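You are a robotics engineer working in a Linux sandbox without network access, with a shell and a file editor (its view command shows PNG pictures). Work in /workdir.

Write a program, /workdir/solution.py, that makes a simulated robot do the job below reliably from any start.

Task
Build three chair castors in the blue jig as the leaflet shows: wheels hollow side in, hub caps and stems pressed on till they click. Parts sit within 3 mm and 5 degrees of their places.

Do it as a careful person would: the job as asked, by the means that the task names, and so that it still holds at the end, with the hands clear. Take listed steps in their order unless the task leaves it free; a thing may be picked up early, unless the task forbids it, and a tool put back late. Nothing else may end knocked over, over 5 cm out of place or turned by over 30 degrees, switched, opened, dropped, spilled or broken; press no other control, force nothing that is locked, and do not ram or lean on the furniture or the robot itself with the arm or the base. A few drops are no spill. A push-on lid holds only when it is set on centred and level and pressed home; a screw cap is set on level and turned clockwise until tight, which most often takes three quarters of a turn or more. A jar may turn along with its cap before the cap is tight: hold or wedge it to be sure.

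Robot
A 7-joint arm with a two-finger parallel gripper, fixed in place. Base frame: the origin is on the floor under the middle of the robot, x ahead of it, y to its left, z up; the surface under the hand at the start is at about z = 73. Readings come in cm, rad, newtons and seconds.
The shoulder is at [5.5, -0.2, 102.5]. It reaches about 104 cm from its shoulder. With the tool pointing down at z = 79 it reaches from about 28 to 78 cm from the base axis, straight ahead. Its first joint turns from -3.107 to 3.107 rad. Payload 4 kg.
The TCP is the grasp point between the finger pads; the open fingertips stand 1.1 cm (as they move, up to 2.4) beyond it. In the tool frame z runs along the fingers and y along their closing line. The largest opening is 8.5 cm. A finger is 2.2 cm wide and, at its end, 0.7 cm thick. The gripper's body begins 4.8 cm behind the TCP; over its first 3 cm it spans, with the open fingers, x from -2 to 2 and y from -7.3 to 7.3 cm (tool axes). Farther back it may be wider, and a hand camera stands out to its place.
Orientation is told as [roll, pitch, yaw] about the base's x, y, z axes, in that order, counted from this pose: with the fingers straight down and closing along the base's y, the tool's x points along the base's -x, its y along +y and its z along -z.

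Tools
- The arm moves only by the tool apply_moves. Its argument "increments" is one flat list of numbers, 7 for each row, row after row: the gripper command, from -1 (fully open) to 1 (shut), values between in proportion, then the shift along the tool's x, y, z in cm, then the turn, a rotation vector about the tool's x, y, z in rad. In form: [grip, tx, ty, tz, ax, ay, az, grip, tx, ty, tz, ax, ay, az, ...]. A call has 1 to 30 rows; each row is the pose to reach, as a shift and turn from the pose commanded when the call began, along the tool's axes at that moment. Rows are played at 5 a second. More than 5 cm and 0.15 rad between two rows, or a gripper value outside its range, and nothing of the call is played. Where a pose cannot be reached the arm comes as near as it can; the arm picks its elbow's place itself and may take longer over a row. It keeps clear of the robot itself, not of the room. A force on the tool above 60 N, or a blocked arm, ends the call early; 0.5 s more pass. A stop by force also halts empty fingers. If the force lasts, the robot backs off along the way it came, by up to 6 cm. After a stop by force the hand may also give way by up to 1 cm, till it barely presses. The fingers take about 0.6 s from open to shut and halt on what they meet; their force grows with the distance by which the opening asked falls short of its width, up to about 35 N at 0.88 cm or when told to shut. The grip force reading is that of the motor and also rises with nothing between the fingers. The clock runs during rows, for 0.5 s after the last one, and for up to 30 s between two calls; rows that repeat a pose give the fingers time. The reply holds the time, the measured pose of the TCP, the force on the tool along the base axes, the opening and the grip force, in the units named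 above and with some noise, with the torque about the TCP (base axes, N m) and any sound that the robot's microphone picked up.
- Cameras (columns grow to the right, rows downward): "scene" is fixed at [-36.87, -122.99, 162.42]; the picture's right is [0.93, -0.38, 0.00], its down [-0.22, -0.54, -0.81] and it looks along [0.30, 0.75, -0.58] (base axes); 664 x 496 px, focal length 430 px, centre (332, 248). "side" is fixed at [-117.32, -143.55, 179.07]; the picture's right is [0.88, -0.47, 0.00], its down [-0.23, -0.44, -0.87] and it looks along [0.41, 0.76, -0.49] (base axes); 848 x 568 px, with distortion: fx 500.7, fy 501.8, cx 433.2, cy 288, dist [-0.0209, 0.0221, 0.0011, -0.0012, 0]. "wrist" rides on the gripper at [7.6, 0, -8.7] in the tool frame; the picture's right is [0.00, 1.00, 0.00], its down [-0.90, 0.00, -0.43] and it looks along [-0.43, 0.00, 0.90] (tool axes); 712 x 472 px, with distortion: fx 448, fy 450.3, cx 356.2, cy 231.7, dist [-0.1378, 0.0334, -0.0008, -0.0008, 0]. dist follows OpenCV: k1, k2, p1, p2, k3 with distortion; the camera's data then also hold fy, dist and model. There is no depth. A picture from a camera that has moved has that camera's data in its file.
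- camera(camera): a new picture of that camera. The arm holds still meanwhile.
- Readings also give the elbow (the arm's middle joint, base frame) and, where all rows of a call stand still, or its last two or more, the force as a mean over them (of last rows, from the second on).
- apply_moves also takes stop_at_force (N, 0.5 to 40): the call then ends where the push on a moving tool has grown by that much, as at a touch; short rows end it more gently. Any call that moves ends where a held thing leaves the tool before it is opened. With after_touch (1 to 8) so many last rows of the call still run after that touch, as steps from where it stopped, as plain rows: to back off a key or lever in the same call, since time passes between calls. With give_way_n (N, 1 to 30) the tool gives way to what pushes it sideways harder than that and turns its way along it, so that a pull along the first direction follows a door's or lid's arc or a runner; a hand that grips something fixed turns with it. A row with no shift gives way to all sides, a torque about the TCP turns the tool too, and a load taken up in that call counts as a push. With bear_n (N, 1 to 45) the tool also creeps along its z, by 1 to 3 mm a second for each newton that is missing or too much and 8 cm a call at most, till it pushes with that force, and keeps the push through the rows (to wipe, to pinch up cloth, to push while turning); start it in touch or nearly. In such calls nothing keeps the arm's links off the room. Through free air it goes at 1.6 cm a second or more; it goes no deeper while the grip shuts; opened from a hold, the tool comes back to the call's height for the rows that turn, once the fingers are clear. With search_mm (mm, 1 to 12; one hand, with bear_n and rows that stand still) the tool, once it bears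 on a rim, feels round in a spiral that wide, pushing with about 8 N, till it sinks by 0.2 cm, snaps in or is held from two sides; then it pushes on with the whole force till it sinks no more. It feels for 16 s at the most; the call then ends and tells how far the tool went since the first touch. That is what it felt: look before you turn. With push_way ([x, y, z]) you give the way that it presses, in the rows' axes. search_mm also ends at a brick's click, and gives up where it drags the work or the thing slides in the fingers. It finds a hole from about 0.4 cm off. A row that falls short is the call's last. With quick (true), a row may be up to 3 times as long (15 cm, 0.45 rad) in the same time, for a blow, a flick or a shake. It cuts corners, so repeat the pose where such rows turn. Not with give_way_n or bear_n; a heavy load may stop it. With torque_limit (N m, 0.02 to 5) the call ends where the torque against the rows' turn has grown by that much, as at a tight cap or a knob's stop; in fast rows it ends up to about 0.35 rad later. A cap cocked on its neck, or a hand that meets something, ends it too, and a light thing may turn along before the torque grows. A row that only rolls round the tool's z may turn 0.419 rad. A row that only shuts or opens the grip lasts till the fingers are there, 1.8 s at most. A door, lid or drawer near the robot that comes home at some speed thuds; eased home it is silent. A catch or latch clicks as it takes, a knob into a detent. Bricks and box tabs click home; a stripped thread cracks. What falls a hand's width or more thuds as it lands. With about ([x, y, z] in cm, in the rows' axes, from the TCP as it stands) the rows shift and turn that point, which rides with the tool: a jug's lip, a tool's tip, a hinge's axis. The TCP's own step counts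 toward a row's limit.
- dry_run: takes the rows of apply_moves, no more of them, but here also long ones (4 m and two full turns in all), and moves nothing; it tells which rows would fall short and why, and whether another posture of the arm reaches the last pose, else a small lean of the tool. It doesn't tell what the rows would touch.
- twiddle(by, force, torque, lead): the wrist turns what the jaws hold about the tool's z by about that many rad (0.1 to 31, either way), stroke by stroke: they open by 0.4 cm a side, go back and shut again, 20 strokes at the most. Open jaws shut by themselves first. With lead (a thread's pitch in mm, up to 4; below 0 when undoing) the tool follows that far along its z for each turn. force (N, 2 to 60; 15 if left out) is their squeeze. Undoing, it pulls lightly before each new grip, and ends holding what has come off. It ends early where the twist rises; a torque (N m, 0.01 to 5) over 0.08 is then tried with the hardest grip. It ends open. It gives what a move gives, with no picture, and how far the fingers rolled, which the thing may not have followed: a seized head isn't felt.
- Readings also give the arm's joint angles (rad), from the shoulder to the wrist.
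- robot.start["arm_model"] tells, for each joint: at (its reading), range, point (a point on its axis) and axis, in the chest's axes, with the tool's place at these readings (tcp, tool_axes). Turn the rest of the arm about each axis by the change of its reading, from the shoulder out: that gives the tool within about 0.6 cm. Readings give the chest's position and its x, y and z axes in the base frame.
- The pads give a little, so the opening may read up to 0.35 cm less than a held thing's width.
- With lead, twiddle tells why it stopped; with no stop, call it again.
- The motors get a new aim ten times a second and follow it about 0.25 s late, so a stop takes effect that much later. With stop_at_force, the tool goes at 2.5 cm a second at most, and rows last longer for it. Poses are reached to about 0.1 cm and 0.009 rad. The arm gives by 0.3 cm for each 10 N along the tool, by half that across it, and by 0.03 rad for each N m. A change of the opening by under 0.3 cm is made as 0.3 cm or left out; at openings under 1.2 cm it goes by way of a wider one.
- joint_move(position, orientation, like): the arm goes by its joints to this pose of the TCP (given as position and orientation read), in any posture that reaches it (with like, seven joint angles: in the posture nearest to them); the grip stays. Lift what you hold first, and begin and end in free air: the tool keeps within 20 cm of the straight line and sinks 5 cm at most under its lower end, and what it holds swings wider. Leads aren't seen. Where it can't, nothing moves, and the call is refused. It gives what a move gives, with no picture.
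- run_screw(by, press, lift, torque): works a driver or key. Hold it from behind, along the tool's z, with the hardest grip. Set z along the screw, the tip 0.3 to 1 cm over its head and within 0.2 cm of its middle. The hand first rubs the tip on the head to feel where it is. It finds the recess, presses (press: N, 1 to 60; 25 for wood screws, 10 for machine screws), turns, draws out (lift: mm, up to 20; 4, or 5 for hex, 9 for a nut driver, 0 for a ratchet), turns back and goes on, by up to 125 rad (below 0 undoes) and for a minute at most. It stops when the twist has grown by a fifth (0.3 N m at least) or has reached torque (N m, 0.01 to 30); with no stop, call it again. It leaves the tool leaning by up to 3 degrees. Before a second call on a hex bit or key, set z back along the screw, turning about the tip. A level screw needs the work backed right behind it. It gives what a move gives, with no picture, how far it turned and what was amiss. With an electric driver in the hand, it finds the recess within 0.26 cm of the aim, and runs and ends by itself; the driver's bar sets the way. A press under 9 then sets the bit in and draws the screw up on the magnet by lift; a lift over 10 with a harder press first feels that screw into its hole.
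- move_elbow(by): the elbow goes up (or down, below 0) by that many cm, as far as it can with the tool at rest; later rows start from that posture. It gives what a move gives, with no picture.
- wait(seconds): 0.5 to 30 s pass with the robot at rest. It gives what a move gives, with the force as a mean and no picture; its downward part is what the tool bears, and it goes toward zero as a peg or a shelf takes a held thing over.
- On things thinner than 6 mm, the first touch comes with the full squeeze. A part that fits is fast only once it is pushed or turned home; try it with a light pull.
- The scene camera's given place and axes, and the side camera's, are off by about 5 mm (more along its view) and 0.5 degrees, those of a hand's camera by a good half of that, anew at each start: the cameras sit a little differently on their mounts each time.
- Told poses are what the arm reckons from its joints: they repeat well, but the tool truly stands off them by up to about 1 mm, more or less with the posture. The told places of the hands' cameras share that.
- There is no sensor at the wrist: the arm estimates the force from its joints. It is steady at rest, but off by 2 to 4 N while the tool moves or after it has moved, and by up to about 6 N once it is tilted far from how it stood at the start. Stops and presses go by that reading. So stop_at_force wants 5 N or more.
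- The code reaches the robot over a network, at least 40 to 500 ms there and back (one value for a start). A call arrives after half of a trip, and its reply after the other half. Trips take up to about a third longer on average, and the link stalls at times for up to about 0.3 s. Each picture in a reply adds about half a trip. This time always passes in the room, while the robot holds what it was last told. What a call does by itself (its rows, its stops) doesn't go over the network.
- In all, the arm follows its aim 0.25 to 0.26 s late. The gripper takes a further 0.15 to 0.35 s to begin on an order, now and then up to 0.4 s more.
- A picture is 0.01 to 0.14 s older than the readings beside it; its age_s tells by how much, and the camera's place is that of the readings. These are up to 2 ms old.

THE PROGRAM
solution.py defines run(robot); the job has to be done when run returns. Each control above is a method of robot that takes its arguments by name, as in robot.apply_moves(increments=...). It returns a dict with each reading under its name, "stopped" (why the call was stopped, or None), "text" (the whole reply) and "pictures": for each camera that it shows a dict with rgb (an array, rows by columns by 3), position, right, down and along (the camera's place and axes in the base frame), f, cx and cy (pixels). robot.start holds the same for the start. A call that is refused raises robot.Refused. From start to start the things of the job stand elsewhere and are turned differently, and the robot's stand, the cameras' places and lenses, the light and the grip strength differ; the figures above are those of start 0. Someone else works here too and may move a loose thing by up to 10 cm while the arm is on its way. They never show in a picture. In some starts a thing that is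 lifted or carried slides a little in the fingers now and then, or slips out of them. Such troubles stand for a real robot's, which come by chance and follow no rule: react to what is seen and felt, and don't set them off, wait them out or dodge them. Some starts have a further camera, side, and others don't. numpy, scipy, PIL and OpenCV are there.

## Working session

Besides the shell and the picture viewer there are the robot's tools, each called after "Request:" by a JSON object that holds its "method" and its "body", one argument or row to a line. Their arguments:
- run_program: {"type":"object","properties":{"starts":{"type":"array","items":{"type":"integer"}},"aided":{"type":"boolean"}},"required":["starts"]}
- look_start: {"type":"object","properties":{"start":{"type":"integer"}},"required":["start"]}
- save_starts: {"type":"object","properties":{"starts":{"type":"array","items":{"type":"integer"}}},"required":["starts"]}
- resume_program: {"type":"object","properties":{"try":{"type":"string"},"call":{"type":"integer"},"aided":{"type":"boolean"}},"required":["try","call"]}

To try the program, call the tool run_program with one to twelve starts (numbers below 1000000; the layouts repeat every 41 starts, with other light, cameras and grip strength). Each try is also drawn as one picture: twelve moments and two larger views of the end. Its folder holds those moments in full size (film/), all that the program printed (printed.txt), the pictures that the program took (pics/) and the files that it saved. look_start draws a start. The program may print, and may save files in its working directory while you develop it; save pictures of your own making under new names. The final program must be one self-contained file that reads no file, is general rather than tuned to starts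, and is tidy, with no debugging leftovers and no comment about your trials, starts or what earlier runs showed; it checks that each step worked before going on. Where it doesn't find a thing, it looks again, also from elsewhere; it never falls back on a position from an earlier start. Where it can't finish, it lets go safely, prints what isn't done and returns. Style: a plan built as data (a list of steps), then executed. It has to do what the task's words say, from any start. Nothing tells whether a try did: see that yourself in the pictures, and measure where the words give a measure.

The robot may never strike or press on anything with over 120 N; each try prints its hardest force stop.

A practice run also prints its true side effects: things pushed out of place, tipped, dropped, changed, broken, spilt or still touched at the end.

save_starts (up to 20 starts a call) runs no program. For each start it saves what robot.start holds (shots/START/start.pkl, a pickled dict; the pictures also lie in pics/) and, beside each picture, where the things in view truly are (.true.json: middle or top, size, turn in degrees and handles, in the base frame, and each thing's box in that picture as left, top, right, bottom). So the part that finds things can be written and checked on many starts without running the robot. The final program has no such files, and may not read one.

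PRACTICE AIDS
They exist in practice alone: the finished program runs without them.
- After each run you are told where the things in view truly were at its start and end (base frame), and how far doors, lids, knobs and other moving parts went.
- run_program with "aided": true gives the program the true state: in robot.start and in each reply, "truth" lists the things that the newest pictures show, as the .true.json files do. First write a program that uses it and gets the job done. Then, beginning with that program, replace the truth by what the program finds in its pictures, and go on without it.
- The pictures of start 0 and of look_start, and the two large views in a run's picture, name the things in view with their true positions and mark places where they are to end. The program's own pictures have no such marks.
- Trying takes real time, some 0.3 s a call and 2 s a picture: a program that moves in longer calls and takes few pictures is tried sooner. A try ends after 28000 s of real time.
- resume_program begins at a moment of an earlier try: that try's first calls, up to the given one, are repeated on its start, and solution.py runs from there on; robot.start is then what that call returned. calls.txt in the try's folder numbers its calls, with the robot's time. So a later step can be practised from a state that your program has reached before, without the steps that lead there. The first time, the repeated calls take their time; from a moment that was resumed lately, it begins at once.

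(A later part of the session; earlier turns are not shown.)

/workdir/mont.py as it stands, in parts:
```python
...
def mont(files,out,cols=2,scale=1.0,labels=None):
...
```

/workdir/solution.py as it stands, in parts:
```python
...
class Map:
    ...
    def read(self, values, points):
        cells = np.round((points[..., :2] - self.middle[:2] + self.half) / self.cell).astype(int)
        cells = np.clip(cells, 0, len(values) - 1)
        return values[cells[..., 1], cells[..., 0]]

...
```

Request:
{"method": "run_program", "body": {
  "starts": [31,32,33,34,35,36,37,38,39,40]
}}

```text
start 31: the program ran to its end; ended at 653 s after 363 calls; force stops 0; side effects: none; picture: runs/047_start31/film.png
truly, at the start (base frame, cm): 
truly, at the end (base frame, cm): axle pin middle [32.9, -35.7, 76.7], turned 136.0 degrees; castor wheel middle [26.9, -41.7, 75.1], turned 128.0 degrees; castor wheel middle [32.9, -35.7, 78.0], turned -120.0 degrees; castor body middle [19.7, -47.0, 76.6], turned -135.0 degrees; axle pin middle [26.9, -41.7, 76.7], turned 155.0 degrees; castor wheel middle [20.9, -47.8, 75.1], turned 58.0 degrees; castor wheel middle [26.9, -41.7, 78.0], turned -88.0 degrees; castor body middle [25.7, -40.9, 76.6], turned -135.0 degrees; axle pin middle [20.9, -47.8, 76.7], turned -124.0 degrees; castor wheel middle [32.9, -35.7, 75.1], turned 152.0 degrees; castor wheel middle [20.9, -47.7, 78.0], turned -142.0 degrees; castor body middle [31.7, -34.9, 76.6], turned -135.0 degrees; hub cap middle [32.9, -35.7, 79.5], turned -27.0 degrees; castor stem middle [21.6, -39.1, 76.6], turned -135.0 degrees; hub cap middle [20.9, -47.8, 79.5], turned 17.0 degrees; castor stem middle [27.6, -33.1, 76.6], turned -135.0 degrees
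At the body of castor 3: the body is no longer between the fingers.
All three castors are built.

start 32: the program ran to its end; ended at 716 s after 328 calls; force stops 0; side effects: none; picture: runs/047_start32/film.png
truly, at the start (base frame, cm): 
truly, at the end (base frame, cm): axle pin middle [30.5, -52.3, 76.7], turned 17.0 degrees; castor wheel middle [36.5, -46.3, 75.1], turned 117.0 degrees; castor wheel middle [36.5, -46.3, 78.0], turned -165.0 degrees; castor body middle [23.2, -57.5, 76.6], turned -135.0 degrees; axle pin middle [36.5, -46.3, 76.7], turned 11.0 degrees; castor wheel middle [30.5, -52.3, 75.1], turned -128.0 degrees; castor wheel middle [30.5, -52.3, 78.0], turned -120.0 degrees; castor body middle [29.2, -51.5, 76.6], turned -134.0 degrees; axle pin middle [24.5, -58.3, 76.7], turned 5.0 degrees; castor wheel middle [24.5, -58.3, 75.1], turned -49.0 degrees; castor wheel middle [24.5, -58.3, 78.0], turned -100.0 degrees; castor body middle [35.3, -45.5, 76.6], turned -135.0 degrees; hub cap middle [36.5, -46.3, 79.5], turned -129.0 degrees; castor stem middle [31.2, -43.7, 76.6], turned -135.0 degrees; hub cap middle [30.5, -52.3, 79.5], turned -72.0 degrees; castor stem middle [25.1, -49.7, 76.6], turned -134.0 degrees
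All three castors are built.

start 33: the program ran to its end; ended at 562 s after 314 calls; force stops 0; side effects: none; picture: runs/047_start33/film.png
truly, at the start (base frame, cm): 
truly, at the end (base frame, cm): axle pin middle [43.6, -20.5, 76.7], turned -57.0 degrees; castor wheel middle [43.5, -11.9, 75.1], turned -24.0 degrees; castor wheel middle [43.6, -11.9, 78.0], turned -76.0 degrees; castor body middle [42.1, -12.3, 76.6], turned -89.0 degrees; axle pin middle [43.6, -28.9, 76.7], turned 168.0 degrees; castor wheel middle [43.6, -28.9, 75.1], turned 180.0 degrees; castor wheel middle [43.6, -20.4, 78.0], turned -93.0 degrees; castor body middle [42.1, -29.3, 76.6], turned -90.0 degrees; axle pin middle [43.6, -11.9, 76.7], turned -145.0 degrees; castor wheel middle [43.6, -20.5, 75.1], turned 131.0 degrees; castor wheel middle [43.6, -28.9, 78.0], turned -75.0 degrees; castor body middle [42.1, -20.8, 76.6], turned -90.0 degrees; hub cap middle [43.6, -11.9, 79.5], turned -42.0 degrees; castor stem middle [37.9, -22.4, 76.6], turned -90.0 degrees; hub cap middle [43.6, -28.9, 79.5], turned -10.0 degrees; castor stem middle [37.9, -30.9, 76.6], turned -90.0 degrees
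All three castors are built.

start 34: the program ran to its end; ended at 625 s after 335 calls; force stops 0; side effects: none; picture: runs/047_start34/film.png
truly, at the start (base frame, cm): 
truly, at the end (base frame, cm): axle pin middle [48.5, -17.0, 76.7], turned 76.0 degrees; castor wheel middle [48.6, -16.9, 75.1], turned -163.0 degrees; castor wheel middle [48.5, -25.5, 78.0], turned -67.0 degrees; castor body middle [47.1, -17.3, 76.6], turned -90.0 degrees; axle pin middle [48.6, -34.0, 76.7], turned -123.0 degrees; castor wheel middle [48.6, -33.9, 75.1], turned 73.0 degrees; castor wheel middle [48.6, -33.9, 78.0], turned -52.0 degrees; castor body middle [47.1, -34.3, 76.6], turned -90.0 degrees; axle pin middle [48.5, -25.5, 76.7], turned 63.0 degrees; castor wheel middle [48.5, -25.5, 75.1], turned 32.0 degrees; castor wheel middle [48.5, -16.9, 78.0], turned -76.0 degrees; castor body middle [47.1, -25.8, 76.6], turned -89.0 degrees; hub cap middle [48.6, -34.0, 79.5], turned 22.0 degrees; castor stem middle [42.9, -18.9, 76.6], turned -90.0 degrees; hub cap middle [48.5, -17.0, 79.5], turned -89.0 degrees; castor stem middle [42.9, -35.9, 76.6], turned -90.0 degrees
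All three castors are built.

start 35: the program ran to its end; ended at 640 s after 325 calls; force stops 0; side effects: none; picture: runs/047_start35/film.png
truly, at the start (base frame, cm): 
truly, at the end (base frame, cm): axle pin middle [48.5, -22.0, 76.7], turned -48.0 degrees; castor wheel middle [48.5, -30.5, 75.1], turned -120.0 degrees; castor wheel middle [48.6, -30.5, 78.0], turned -75.0 degrees; castor body middle [47.1, -39.3, 76.6], turned -90.0 degrees; axle pin middle [48.5, -30.5, 76.7], turned 0.0 degrees; castor wheel middle [48.6, -22.0, 75.1], turned -52.0 degrees; castor wheel middle [48.5, -22.0, 78.0], turned -77.0 degrees; castor body middle [47.1, -22.3, 76.6], turned -90.0 degrees; axle pin middle [48.5, -39.0, 76.7], turned 26.0 degrees; castor wheel middle [48.6, -39.0, 75.1], turned -52.0 degrees; castor wheel middle [48.5, -39.0, 78.0], turned -60.0 degrees; castor body middle [47.1, -30.8, 76.6], turned -90.0 degrees; hub cap middle [48.5, -39.0, 79.5], turned 160.0 degrees; castor stem middle [42.9, -32.4, 76.6], turned -90.0 degrees; hub cap middle [48.5, -30.5, 79.5], turned -164.0 degrees; castor stem middle [42.9, -40.9, 76.6], turned -90.0 degrees
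All three castors are built.

start 36: the program ran to its end; ended at 699 s after 363 calls; force stops 0; side effects: none; picture: runs/047_start36/film.png
truly, at the start (base frame, cm): 
truly, at the end (base frame, cm): axle pin middle [43.5, -20.5, 76.7], turned -115.0 degrees; castor wheel middle [43.5, -12.0, 75.1], turned -103.0 degrees; castor wheel middle [43.5, -12.0, 78.0], turned -89.0 degrees; castor body middle [42.1, -20.8, 76.6], turned -90.0 degrees; axle pin middle [43.5, -29.0, 76.7], turned 21.0 degrees; castor wheel middle [43.5, -29.0, 75.1], turned 121.0 degrees; castor wheel middle [43.6, -29.0, 78.0], turned -90.0 degrees; castor body middle [42.1, -29.3, 76.6], turned -90.0 degrees; axle pin middle [43.5, -12.0, 76.7], turned 17.0 degrees; castor wheel middle [43.6, -20.5, 75.1], turned -99.0 degrees; castor wheel middle [43.5, -20.5, 78.0], turned -85.0 degrees; castor body middle [42.1, -12.3, 76.6], turned -90.0 degrees; hub cap middle [43.5, -20.5, 79.5], turned -110.0 degrees; castor stem middle [37.9, -30.9, 76.6], turned -90.0 degrees; hub cap middle [43.5, -29.0, 79.5], turned -79.0 degrees; castor stem middle [37.9, -22.4, 76.6], turned -90.0 degrees
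At the lower wheel of castor 3: the lower wheel slipped out.
All three castors are built.

start 37: the program ran to its end; ended at 728 s after 328 calls; force stops 0; side effects: none; picture: runs/047_start37/film.png
truly, at the start (base frame, cm): 
truly, at the end (base frame, cm): axle pin middle [20.9, -54.8, 76.7], turned -60.0 degrees; castor wheel middle [33.0, -42.8, 75.1], turned 172.0 degrees; castor wheel middle [33.0, -42.8, 78.0], turned -117.0 degrees; castor body middle [25.7, -48.0, 76.6], turned -135.0 degrees; axle pin middle [33.0, -42.8, 76.7], turned 126.0 degrees; castor wheel middle [20.9, -54.8, 75.1], turned -96.0 degrees; castor wheel middle [20.9, -54.8, 78.0], turned -139.0 degrees; castor body middle [31.7, -42.0, 76.6], turned -134.0 degrees; axle pin middle [26.9, -48.8, 76.7], turned -30.0 degrees; castor wheel middle [26.9, -48.8, 75.1], turned 28.0 degrees; castor wheel middle [27.0, -48.8, 78.0], turned -112.0 degrees; castor body middle [19.7, -54.0, 76.6], turned -136.0 degrees; hub cap middle [20.9, -54.8, 79.5], turned 82.0 degrees; castor stem middle [21.6, -46.2, 76.6], turned -135.0 degrees; hub cap middle [33.0, -42.8, 79.6], turned -21.0 degrees; castor stem middle [15.6, -52.1, 76.6], turned -135.0 degrees
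All three castors are built.

start 38: the program ran to its end; ended at 598 s after 336 calls; force stops 0; side effects: none; picture: runs/047_start38/film.png
truly, at the start (base frame, cm): 
truly, at the end (base frame, cm): axle pin middle [54.9, 20.9, 76.7], turned -12.0 degrees; castor wheel middle [42.8, 32.9, 75.1], turned -94.0 degrees; castor wheel middle [48.8, 26.9, 78.0], turned -53.0 degrees; castor body middle [54.1, 19.6, 76.6], turned -45.0 degrees; axle pin middle [42.8, 32.9, 76.7], turned 114.0 degrees; castor wheel middle [48.8, 26.9, 75.1], turned -111.0 degrees; castor wheel middle [42.8, 32.9, 78.0], turned -34.0 degrees; castor body middle [48.0, 25.7, 76.6], turned -45.0 degrees; axle pin middle [48.8, 26.9, 76.7], turned -14.0 degrees; castor wheel middle [54.9, 20.9, 75.1], turned -122.0 degrees; castor wheel middle [54.9, 20.9, 78.0], turned -39.0 degrees; castor body middle [42.0, 31.7, 76.6], turned -45.0 degrees; hub cap middle [42.8, 32.9, 79.5], turned 7.0 degrees; castor stem middle [46.1, 21.6, 76.6], turned -45.0 degrees; hub cap middle [54.9, 20.9, 79.5], turned -18.0 degrees; castor stem middle [40.1, 27.6, 76.6], turned -45.0 degrees
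All three castors are built.

start 39: the program ran to its end; ended at 596 s after 318 calls; force stops 0; side effects: none; picture: runs/047_start39/film.png
truly, at the start (base frame, cm): 
truly, at the end (base frame, cm): axle pin middle [53.5, -25.5, 76.7], turned 16.0 degrees; castor wheel middle [53.5, -25.5, 75.1], turned 54.0 degrees; castor wheel middle [53.5, -16.9, 78.0], turned -64.0 degrees; castor body middle [52.1, -34.3, 76.6], turned -90.0 degrees; axle pin middle [53.5, -34.0, 76.7], turned 113.0 degrees; castor wheel middle [53.5, -34.0, 75.1], turned -40.0 degrees; castor wheel middle [53.5, -25.4, 78.0], turned -73.0 degrees; castor body middle [52.1, -17.3, 76.6], turned -90.0 degrees; axle pin middle [53.5, -17.0, 76.7], turned -13.0 degrees; castor wheel middle [53.5, -17.0, 75.1], turned 93.0 degrees; castor wheel middle [53.5, -34.0, 78.0], turned -78.0 degrees; castor body middle [52.1, -25.8, 76.6], turned -89.0 degrees; hub cap middle [53.5, -25.5, 79.5], turned 58.0 degrees; castor stem middle [47.9, -18.9, 76.6], turned -90.0 degrees; hub cap middle [53.5, -17.0, 79.5], turned 107.0 degrees; castor stem middle [47.9, -35.9, 76.6], turned -90.0 degrees
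All three castors are built.

start 40: the program ran to its end; ended at 637 s after 325 calls; force stops 0; side effects: none; picture: runs/047_start40/film.png
truly, at the start (base frame, cm): 
truly, at the end (base frame, cm): axle pin middle [48.5, -12.0, 76.7], turned -144.0 degrees; castor wheel middle [48.5, -29.0, 75.1], turned -21.0 degrees; castor wheel middle [48.5, -12.0, 78.0], turned -93.0 degrees; castor body middle [47.1, -12.3, 76.6], turned -90.0 degrees; axle pin middle [48.5, -29.0, 76.7], turned -148.0 degrees; castor wheel middle [48.6, -11.9, 75.1], turned -79.0 degrees; castor wheel middle [48.5, -20.5, 78.0], turned -159.0 degrees; castor body middle [47.1, -29.3, 76.6], turned -90.0 degrees; axle pin middle [48.5, -20.5, 76.7], turned 150.0 degrees; castor wheel middle [48.6, -20.4, 75.1], turned -154.0 degrees; castor wheel middle [48.6, -29.0, 78.0], turned -75.0 degrees; castor body middle [47.1, -20.8, 76.6], turned -89.0 degrees; hub cap middle [48.5, -20.5, 79.5], turned -68.0 degrees; castor stem middle [42.9, -13.9, 76.6], turned -90.0 degrees; hub cap middle [48.5, -29.0, 79.5], turned 43.0 degrees; castor stem middle [42.9, -30.9, 76.6], turned -90.0 degrees
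All three castors are built.
```

```bash
cd /workdir; cat > t_end.py <<'E'
import sys,glob,cv2,mont
ds=sorted(glob.glob(f'runs/{sys.argv[1]}_*')); ims=[cv2.imread(d+'/film.png')[600:1000,657:1262] for d in ds]
mont.mont(ims,sys.argv[2],3,0.8,labels=[d[5:] for d in ds])
E
python t_end.py 046 v/e46.png; ls runs/046_start20 runs/046_start20/film; cat runs/046_start20/printed.txt
```

```text
runs/046_start20:
calls.txt
film
film.png
pics
printed.txt
solution.py

runs/046_start20/film:
00_0s.png
01_24s.png
02_50s.png
03_88s.png
04_114s.png
05_150s.png
06_192s.png
07_245s.png
08_306s.png
09_407s.png
10_508s.png
11_613s.png
All three castors are built.
```

View /workdir/v/e46.png

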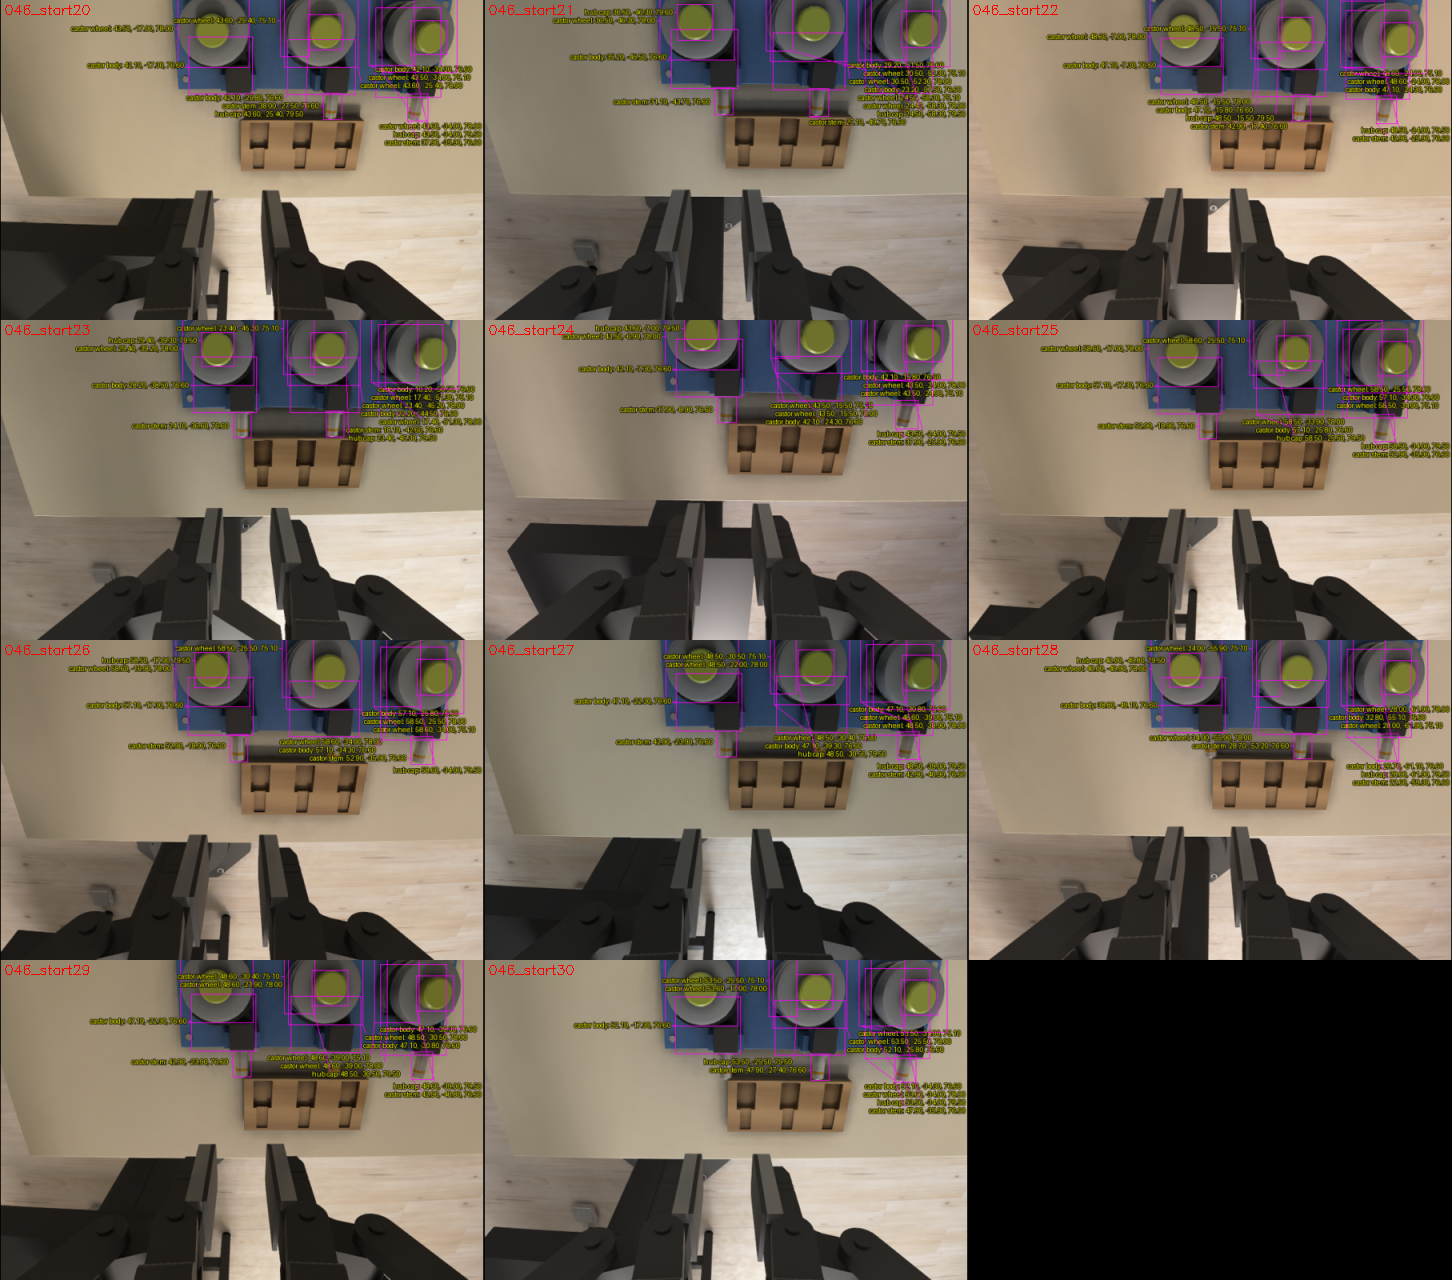

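```bash
cd /workdir; python t_end.py 047 v/e47.png; tail -4 runs/047_start31/calls.txt | cut -c1-160; ls runs/047_start31/pics | tail -4; cmp solution.py runs/047_start40/solution.py && cmp solution.py runs/046_start20/solution.py && echo same file
cat > t_q.py <<'E'
import glob,cv2,mont
ds=sorted(glob.glob('runs/04[67]_*')); ims=[cv2.imread(sorted(glob.glob(d+'/pics/*wrist*.png'))[-1])[:300] for d in ds]
mont.mont(ims,'v/a.png',4,0.5,labels=[d[9:] for d in ds])
E
python t_q.py
```

```text
360 650.0 s apply_moves
361 651.2 s apply_moves
362 651.3 s camera
363 653.0 s apply_moves
398_wrist.json
398_wrist.png
408_wrist.json
408_wrist.png
same file
```

View /workdir/v/e47.png

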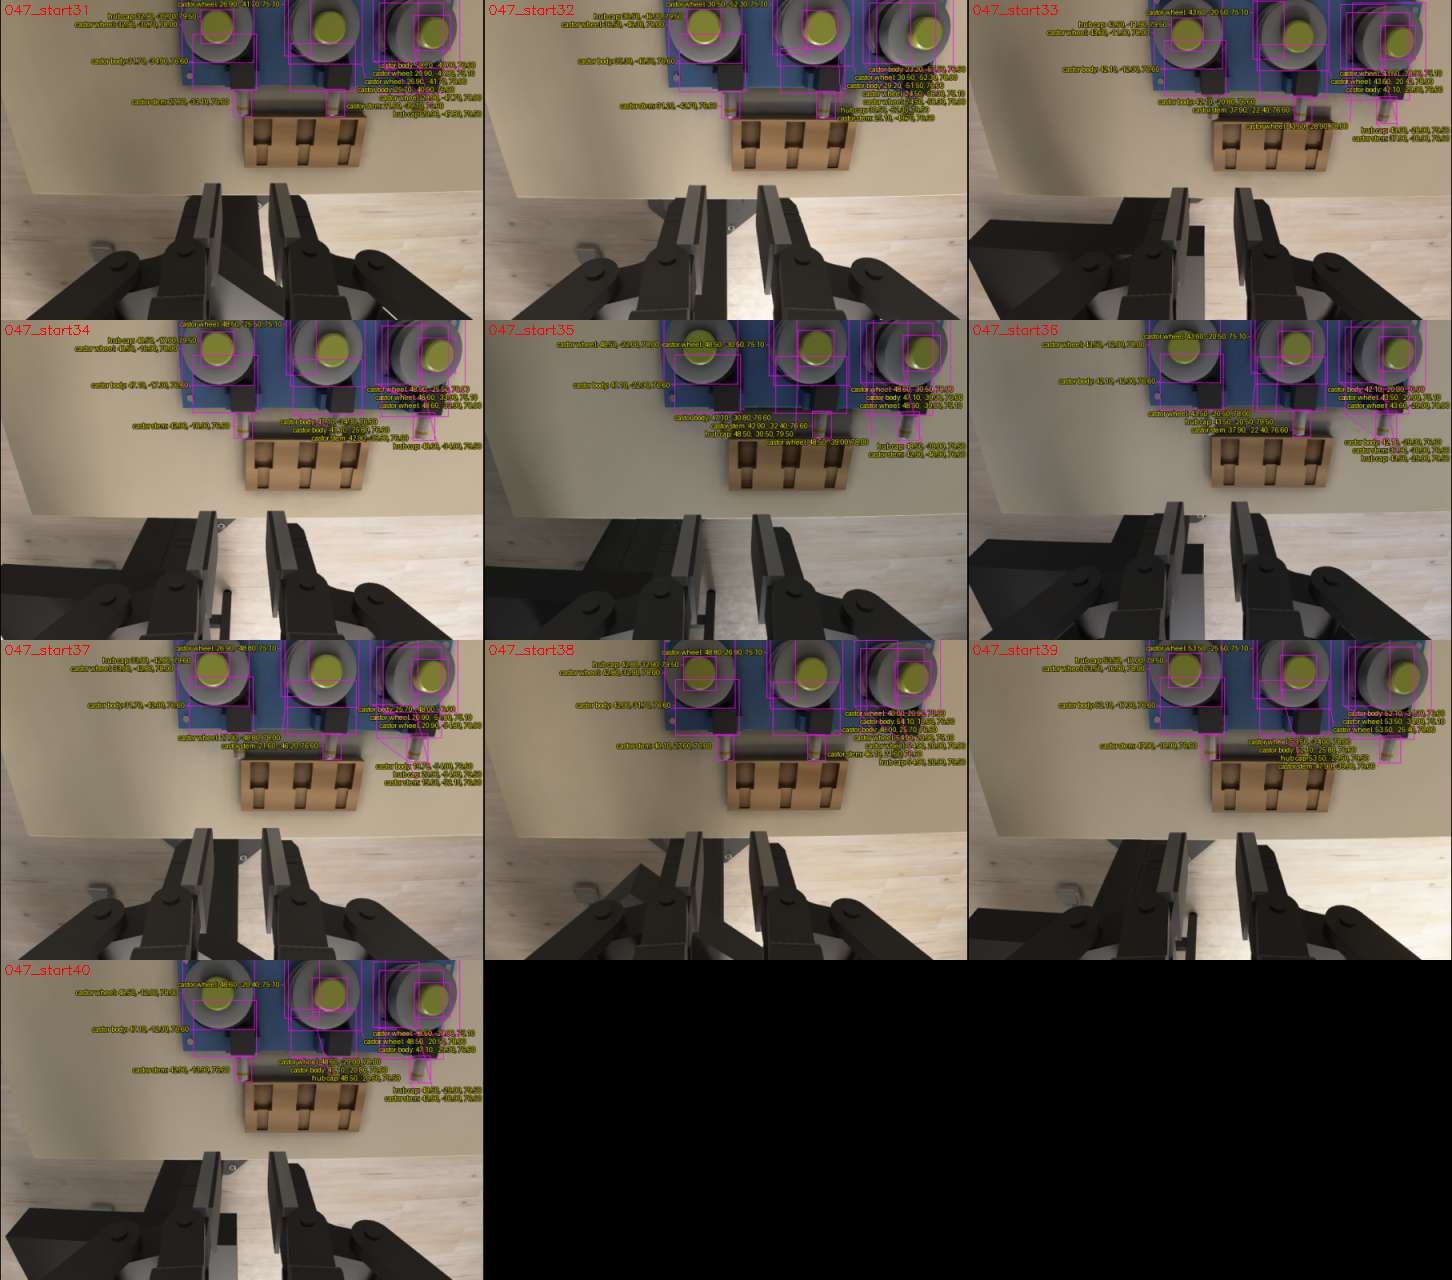

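View /workdir/v/a.png

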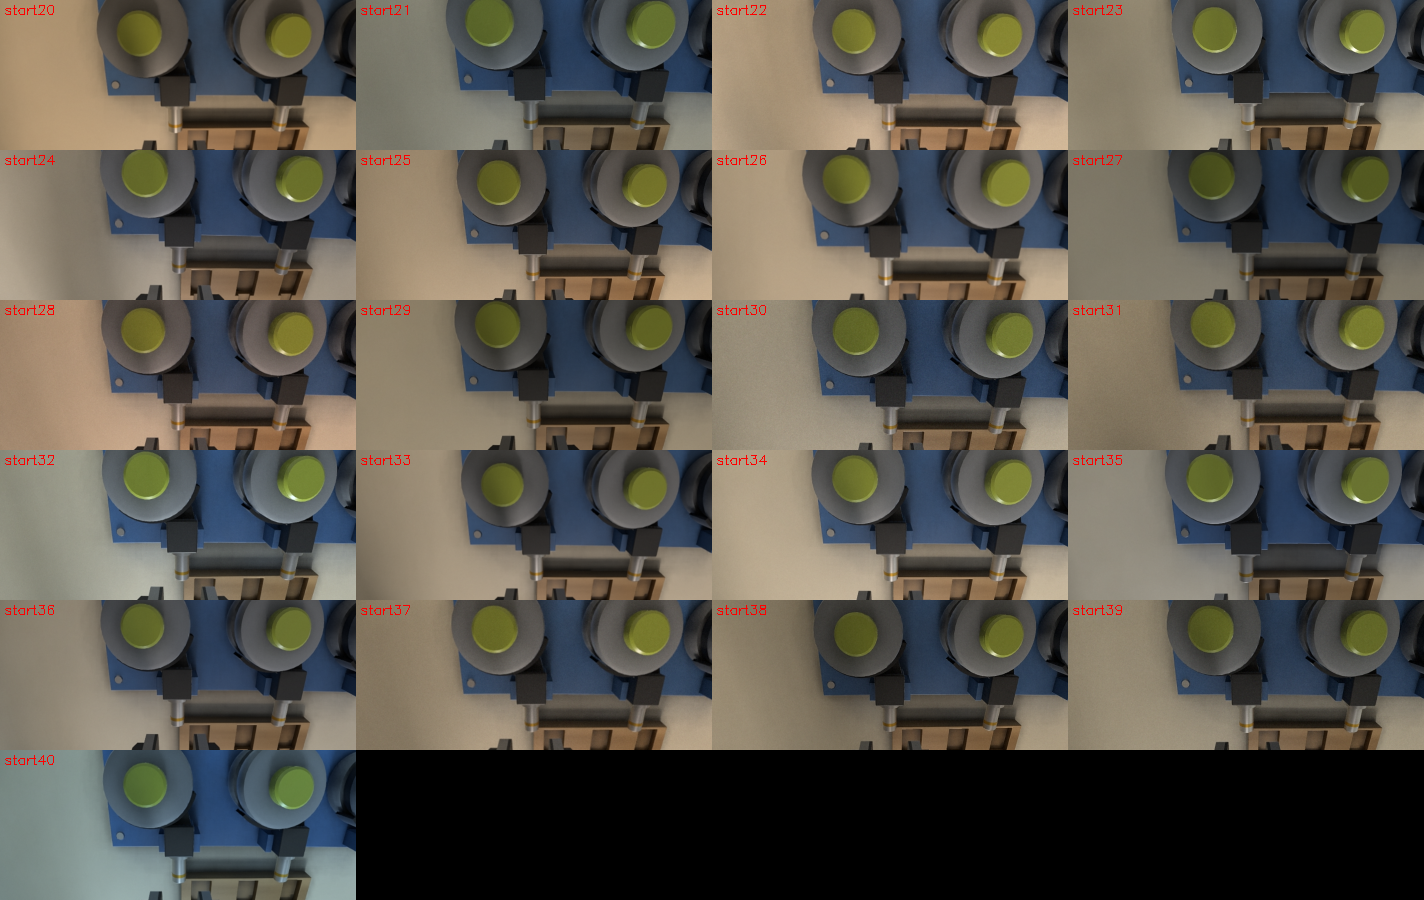

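```bash
cd /workdir && ls -l solution.py && wc -l solution.py && python -c "import ast;ast.parse(open('solution.py').read());print('parses')" && grep -nE "^(import|from) " solution.py; echo '--- file access / aids:'; grep -nE "open\(|imwrite|imread|pickle|truth|np\.load|np\.save" solution.py; echo '--- prints:'; grep -n "print(" solution.py
```

```text
-rw-r--r-- 1 agent agent 97682 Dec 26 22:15 solution.py
2104 solution.py
parses
8:from collections import Counter, namedtuple
9:from contextlib import suppress
10:from dataclasses import dataclass
11:from functools import cache, cached_property
12:from itertools import chain, islice, product
14:import cv2
15:import numpy as np
16:from scipy.spatial.transform import Rotation
--- file access / aids:
--- prints:
1218:    def footprint(self, thing):
1225:        self.unseen[:, self.footprint(part.thing)] = False
1265:        known, layers = np.any([self.footprint(thing) for thing in self.things()], 0), []
2041:        print(f"At the {what}: {mishap}.")
2075:            print(f"One {lost.kind.name} cannot be found.")
2101:        print(f"Stopping: {reason}.")
2104:    print("Not done: " + ", ".join(left) + "." if left else "All three castors are built.")
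```

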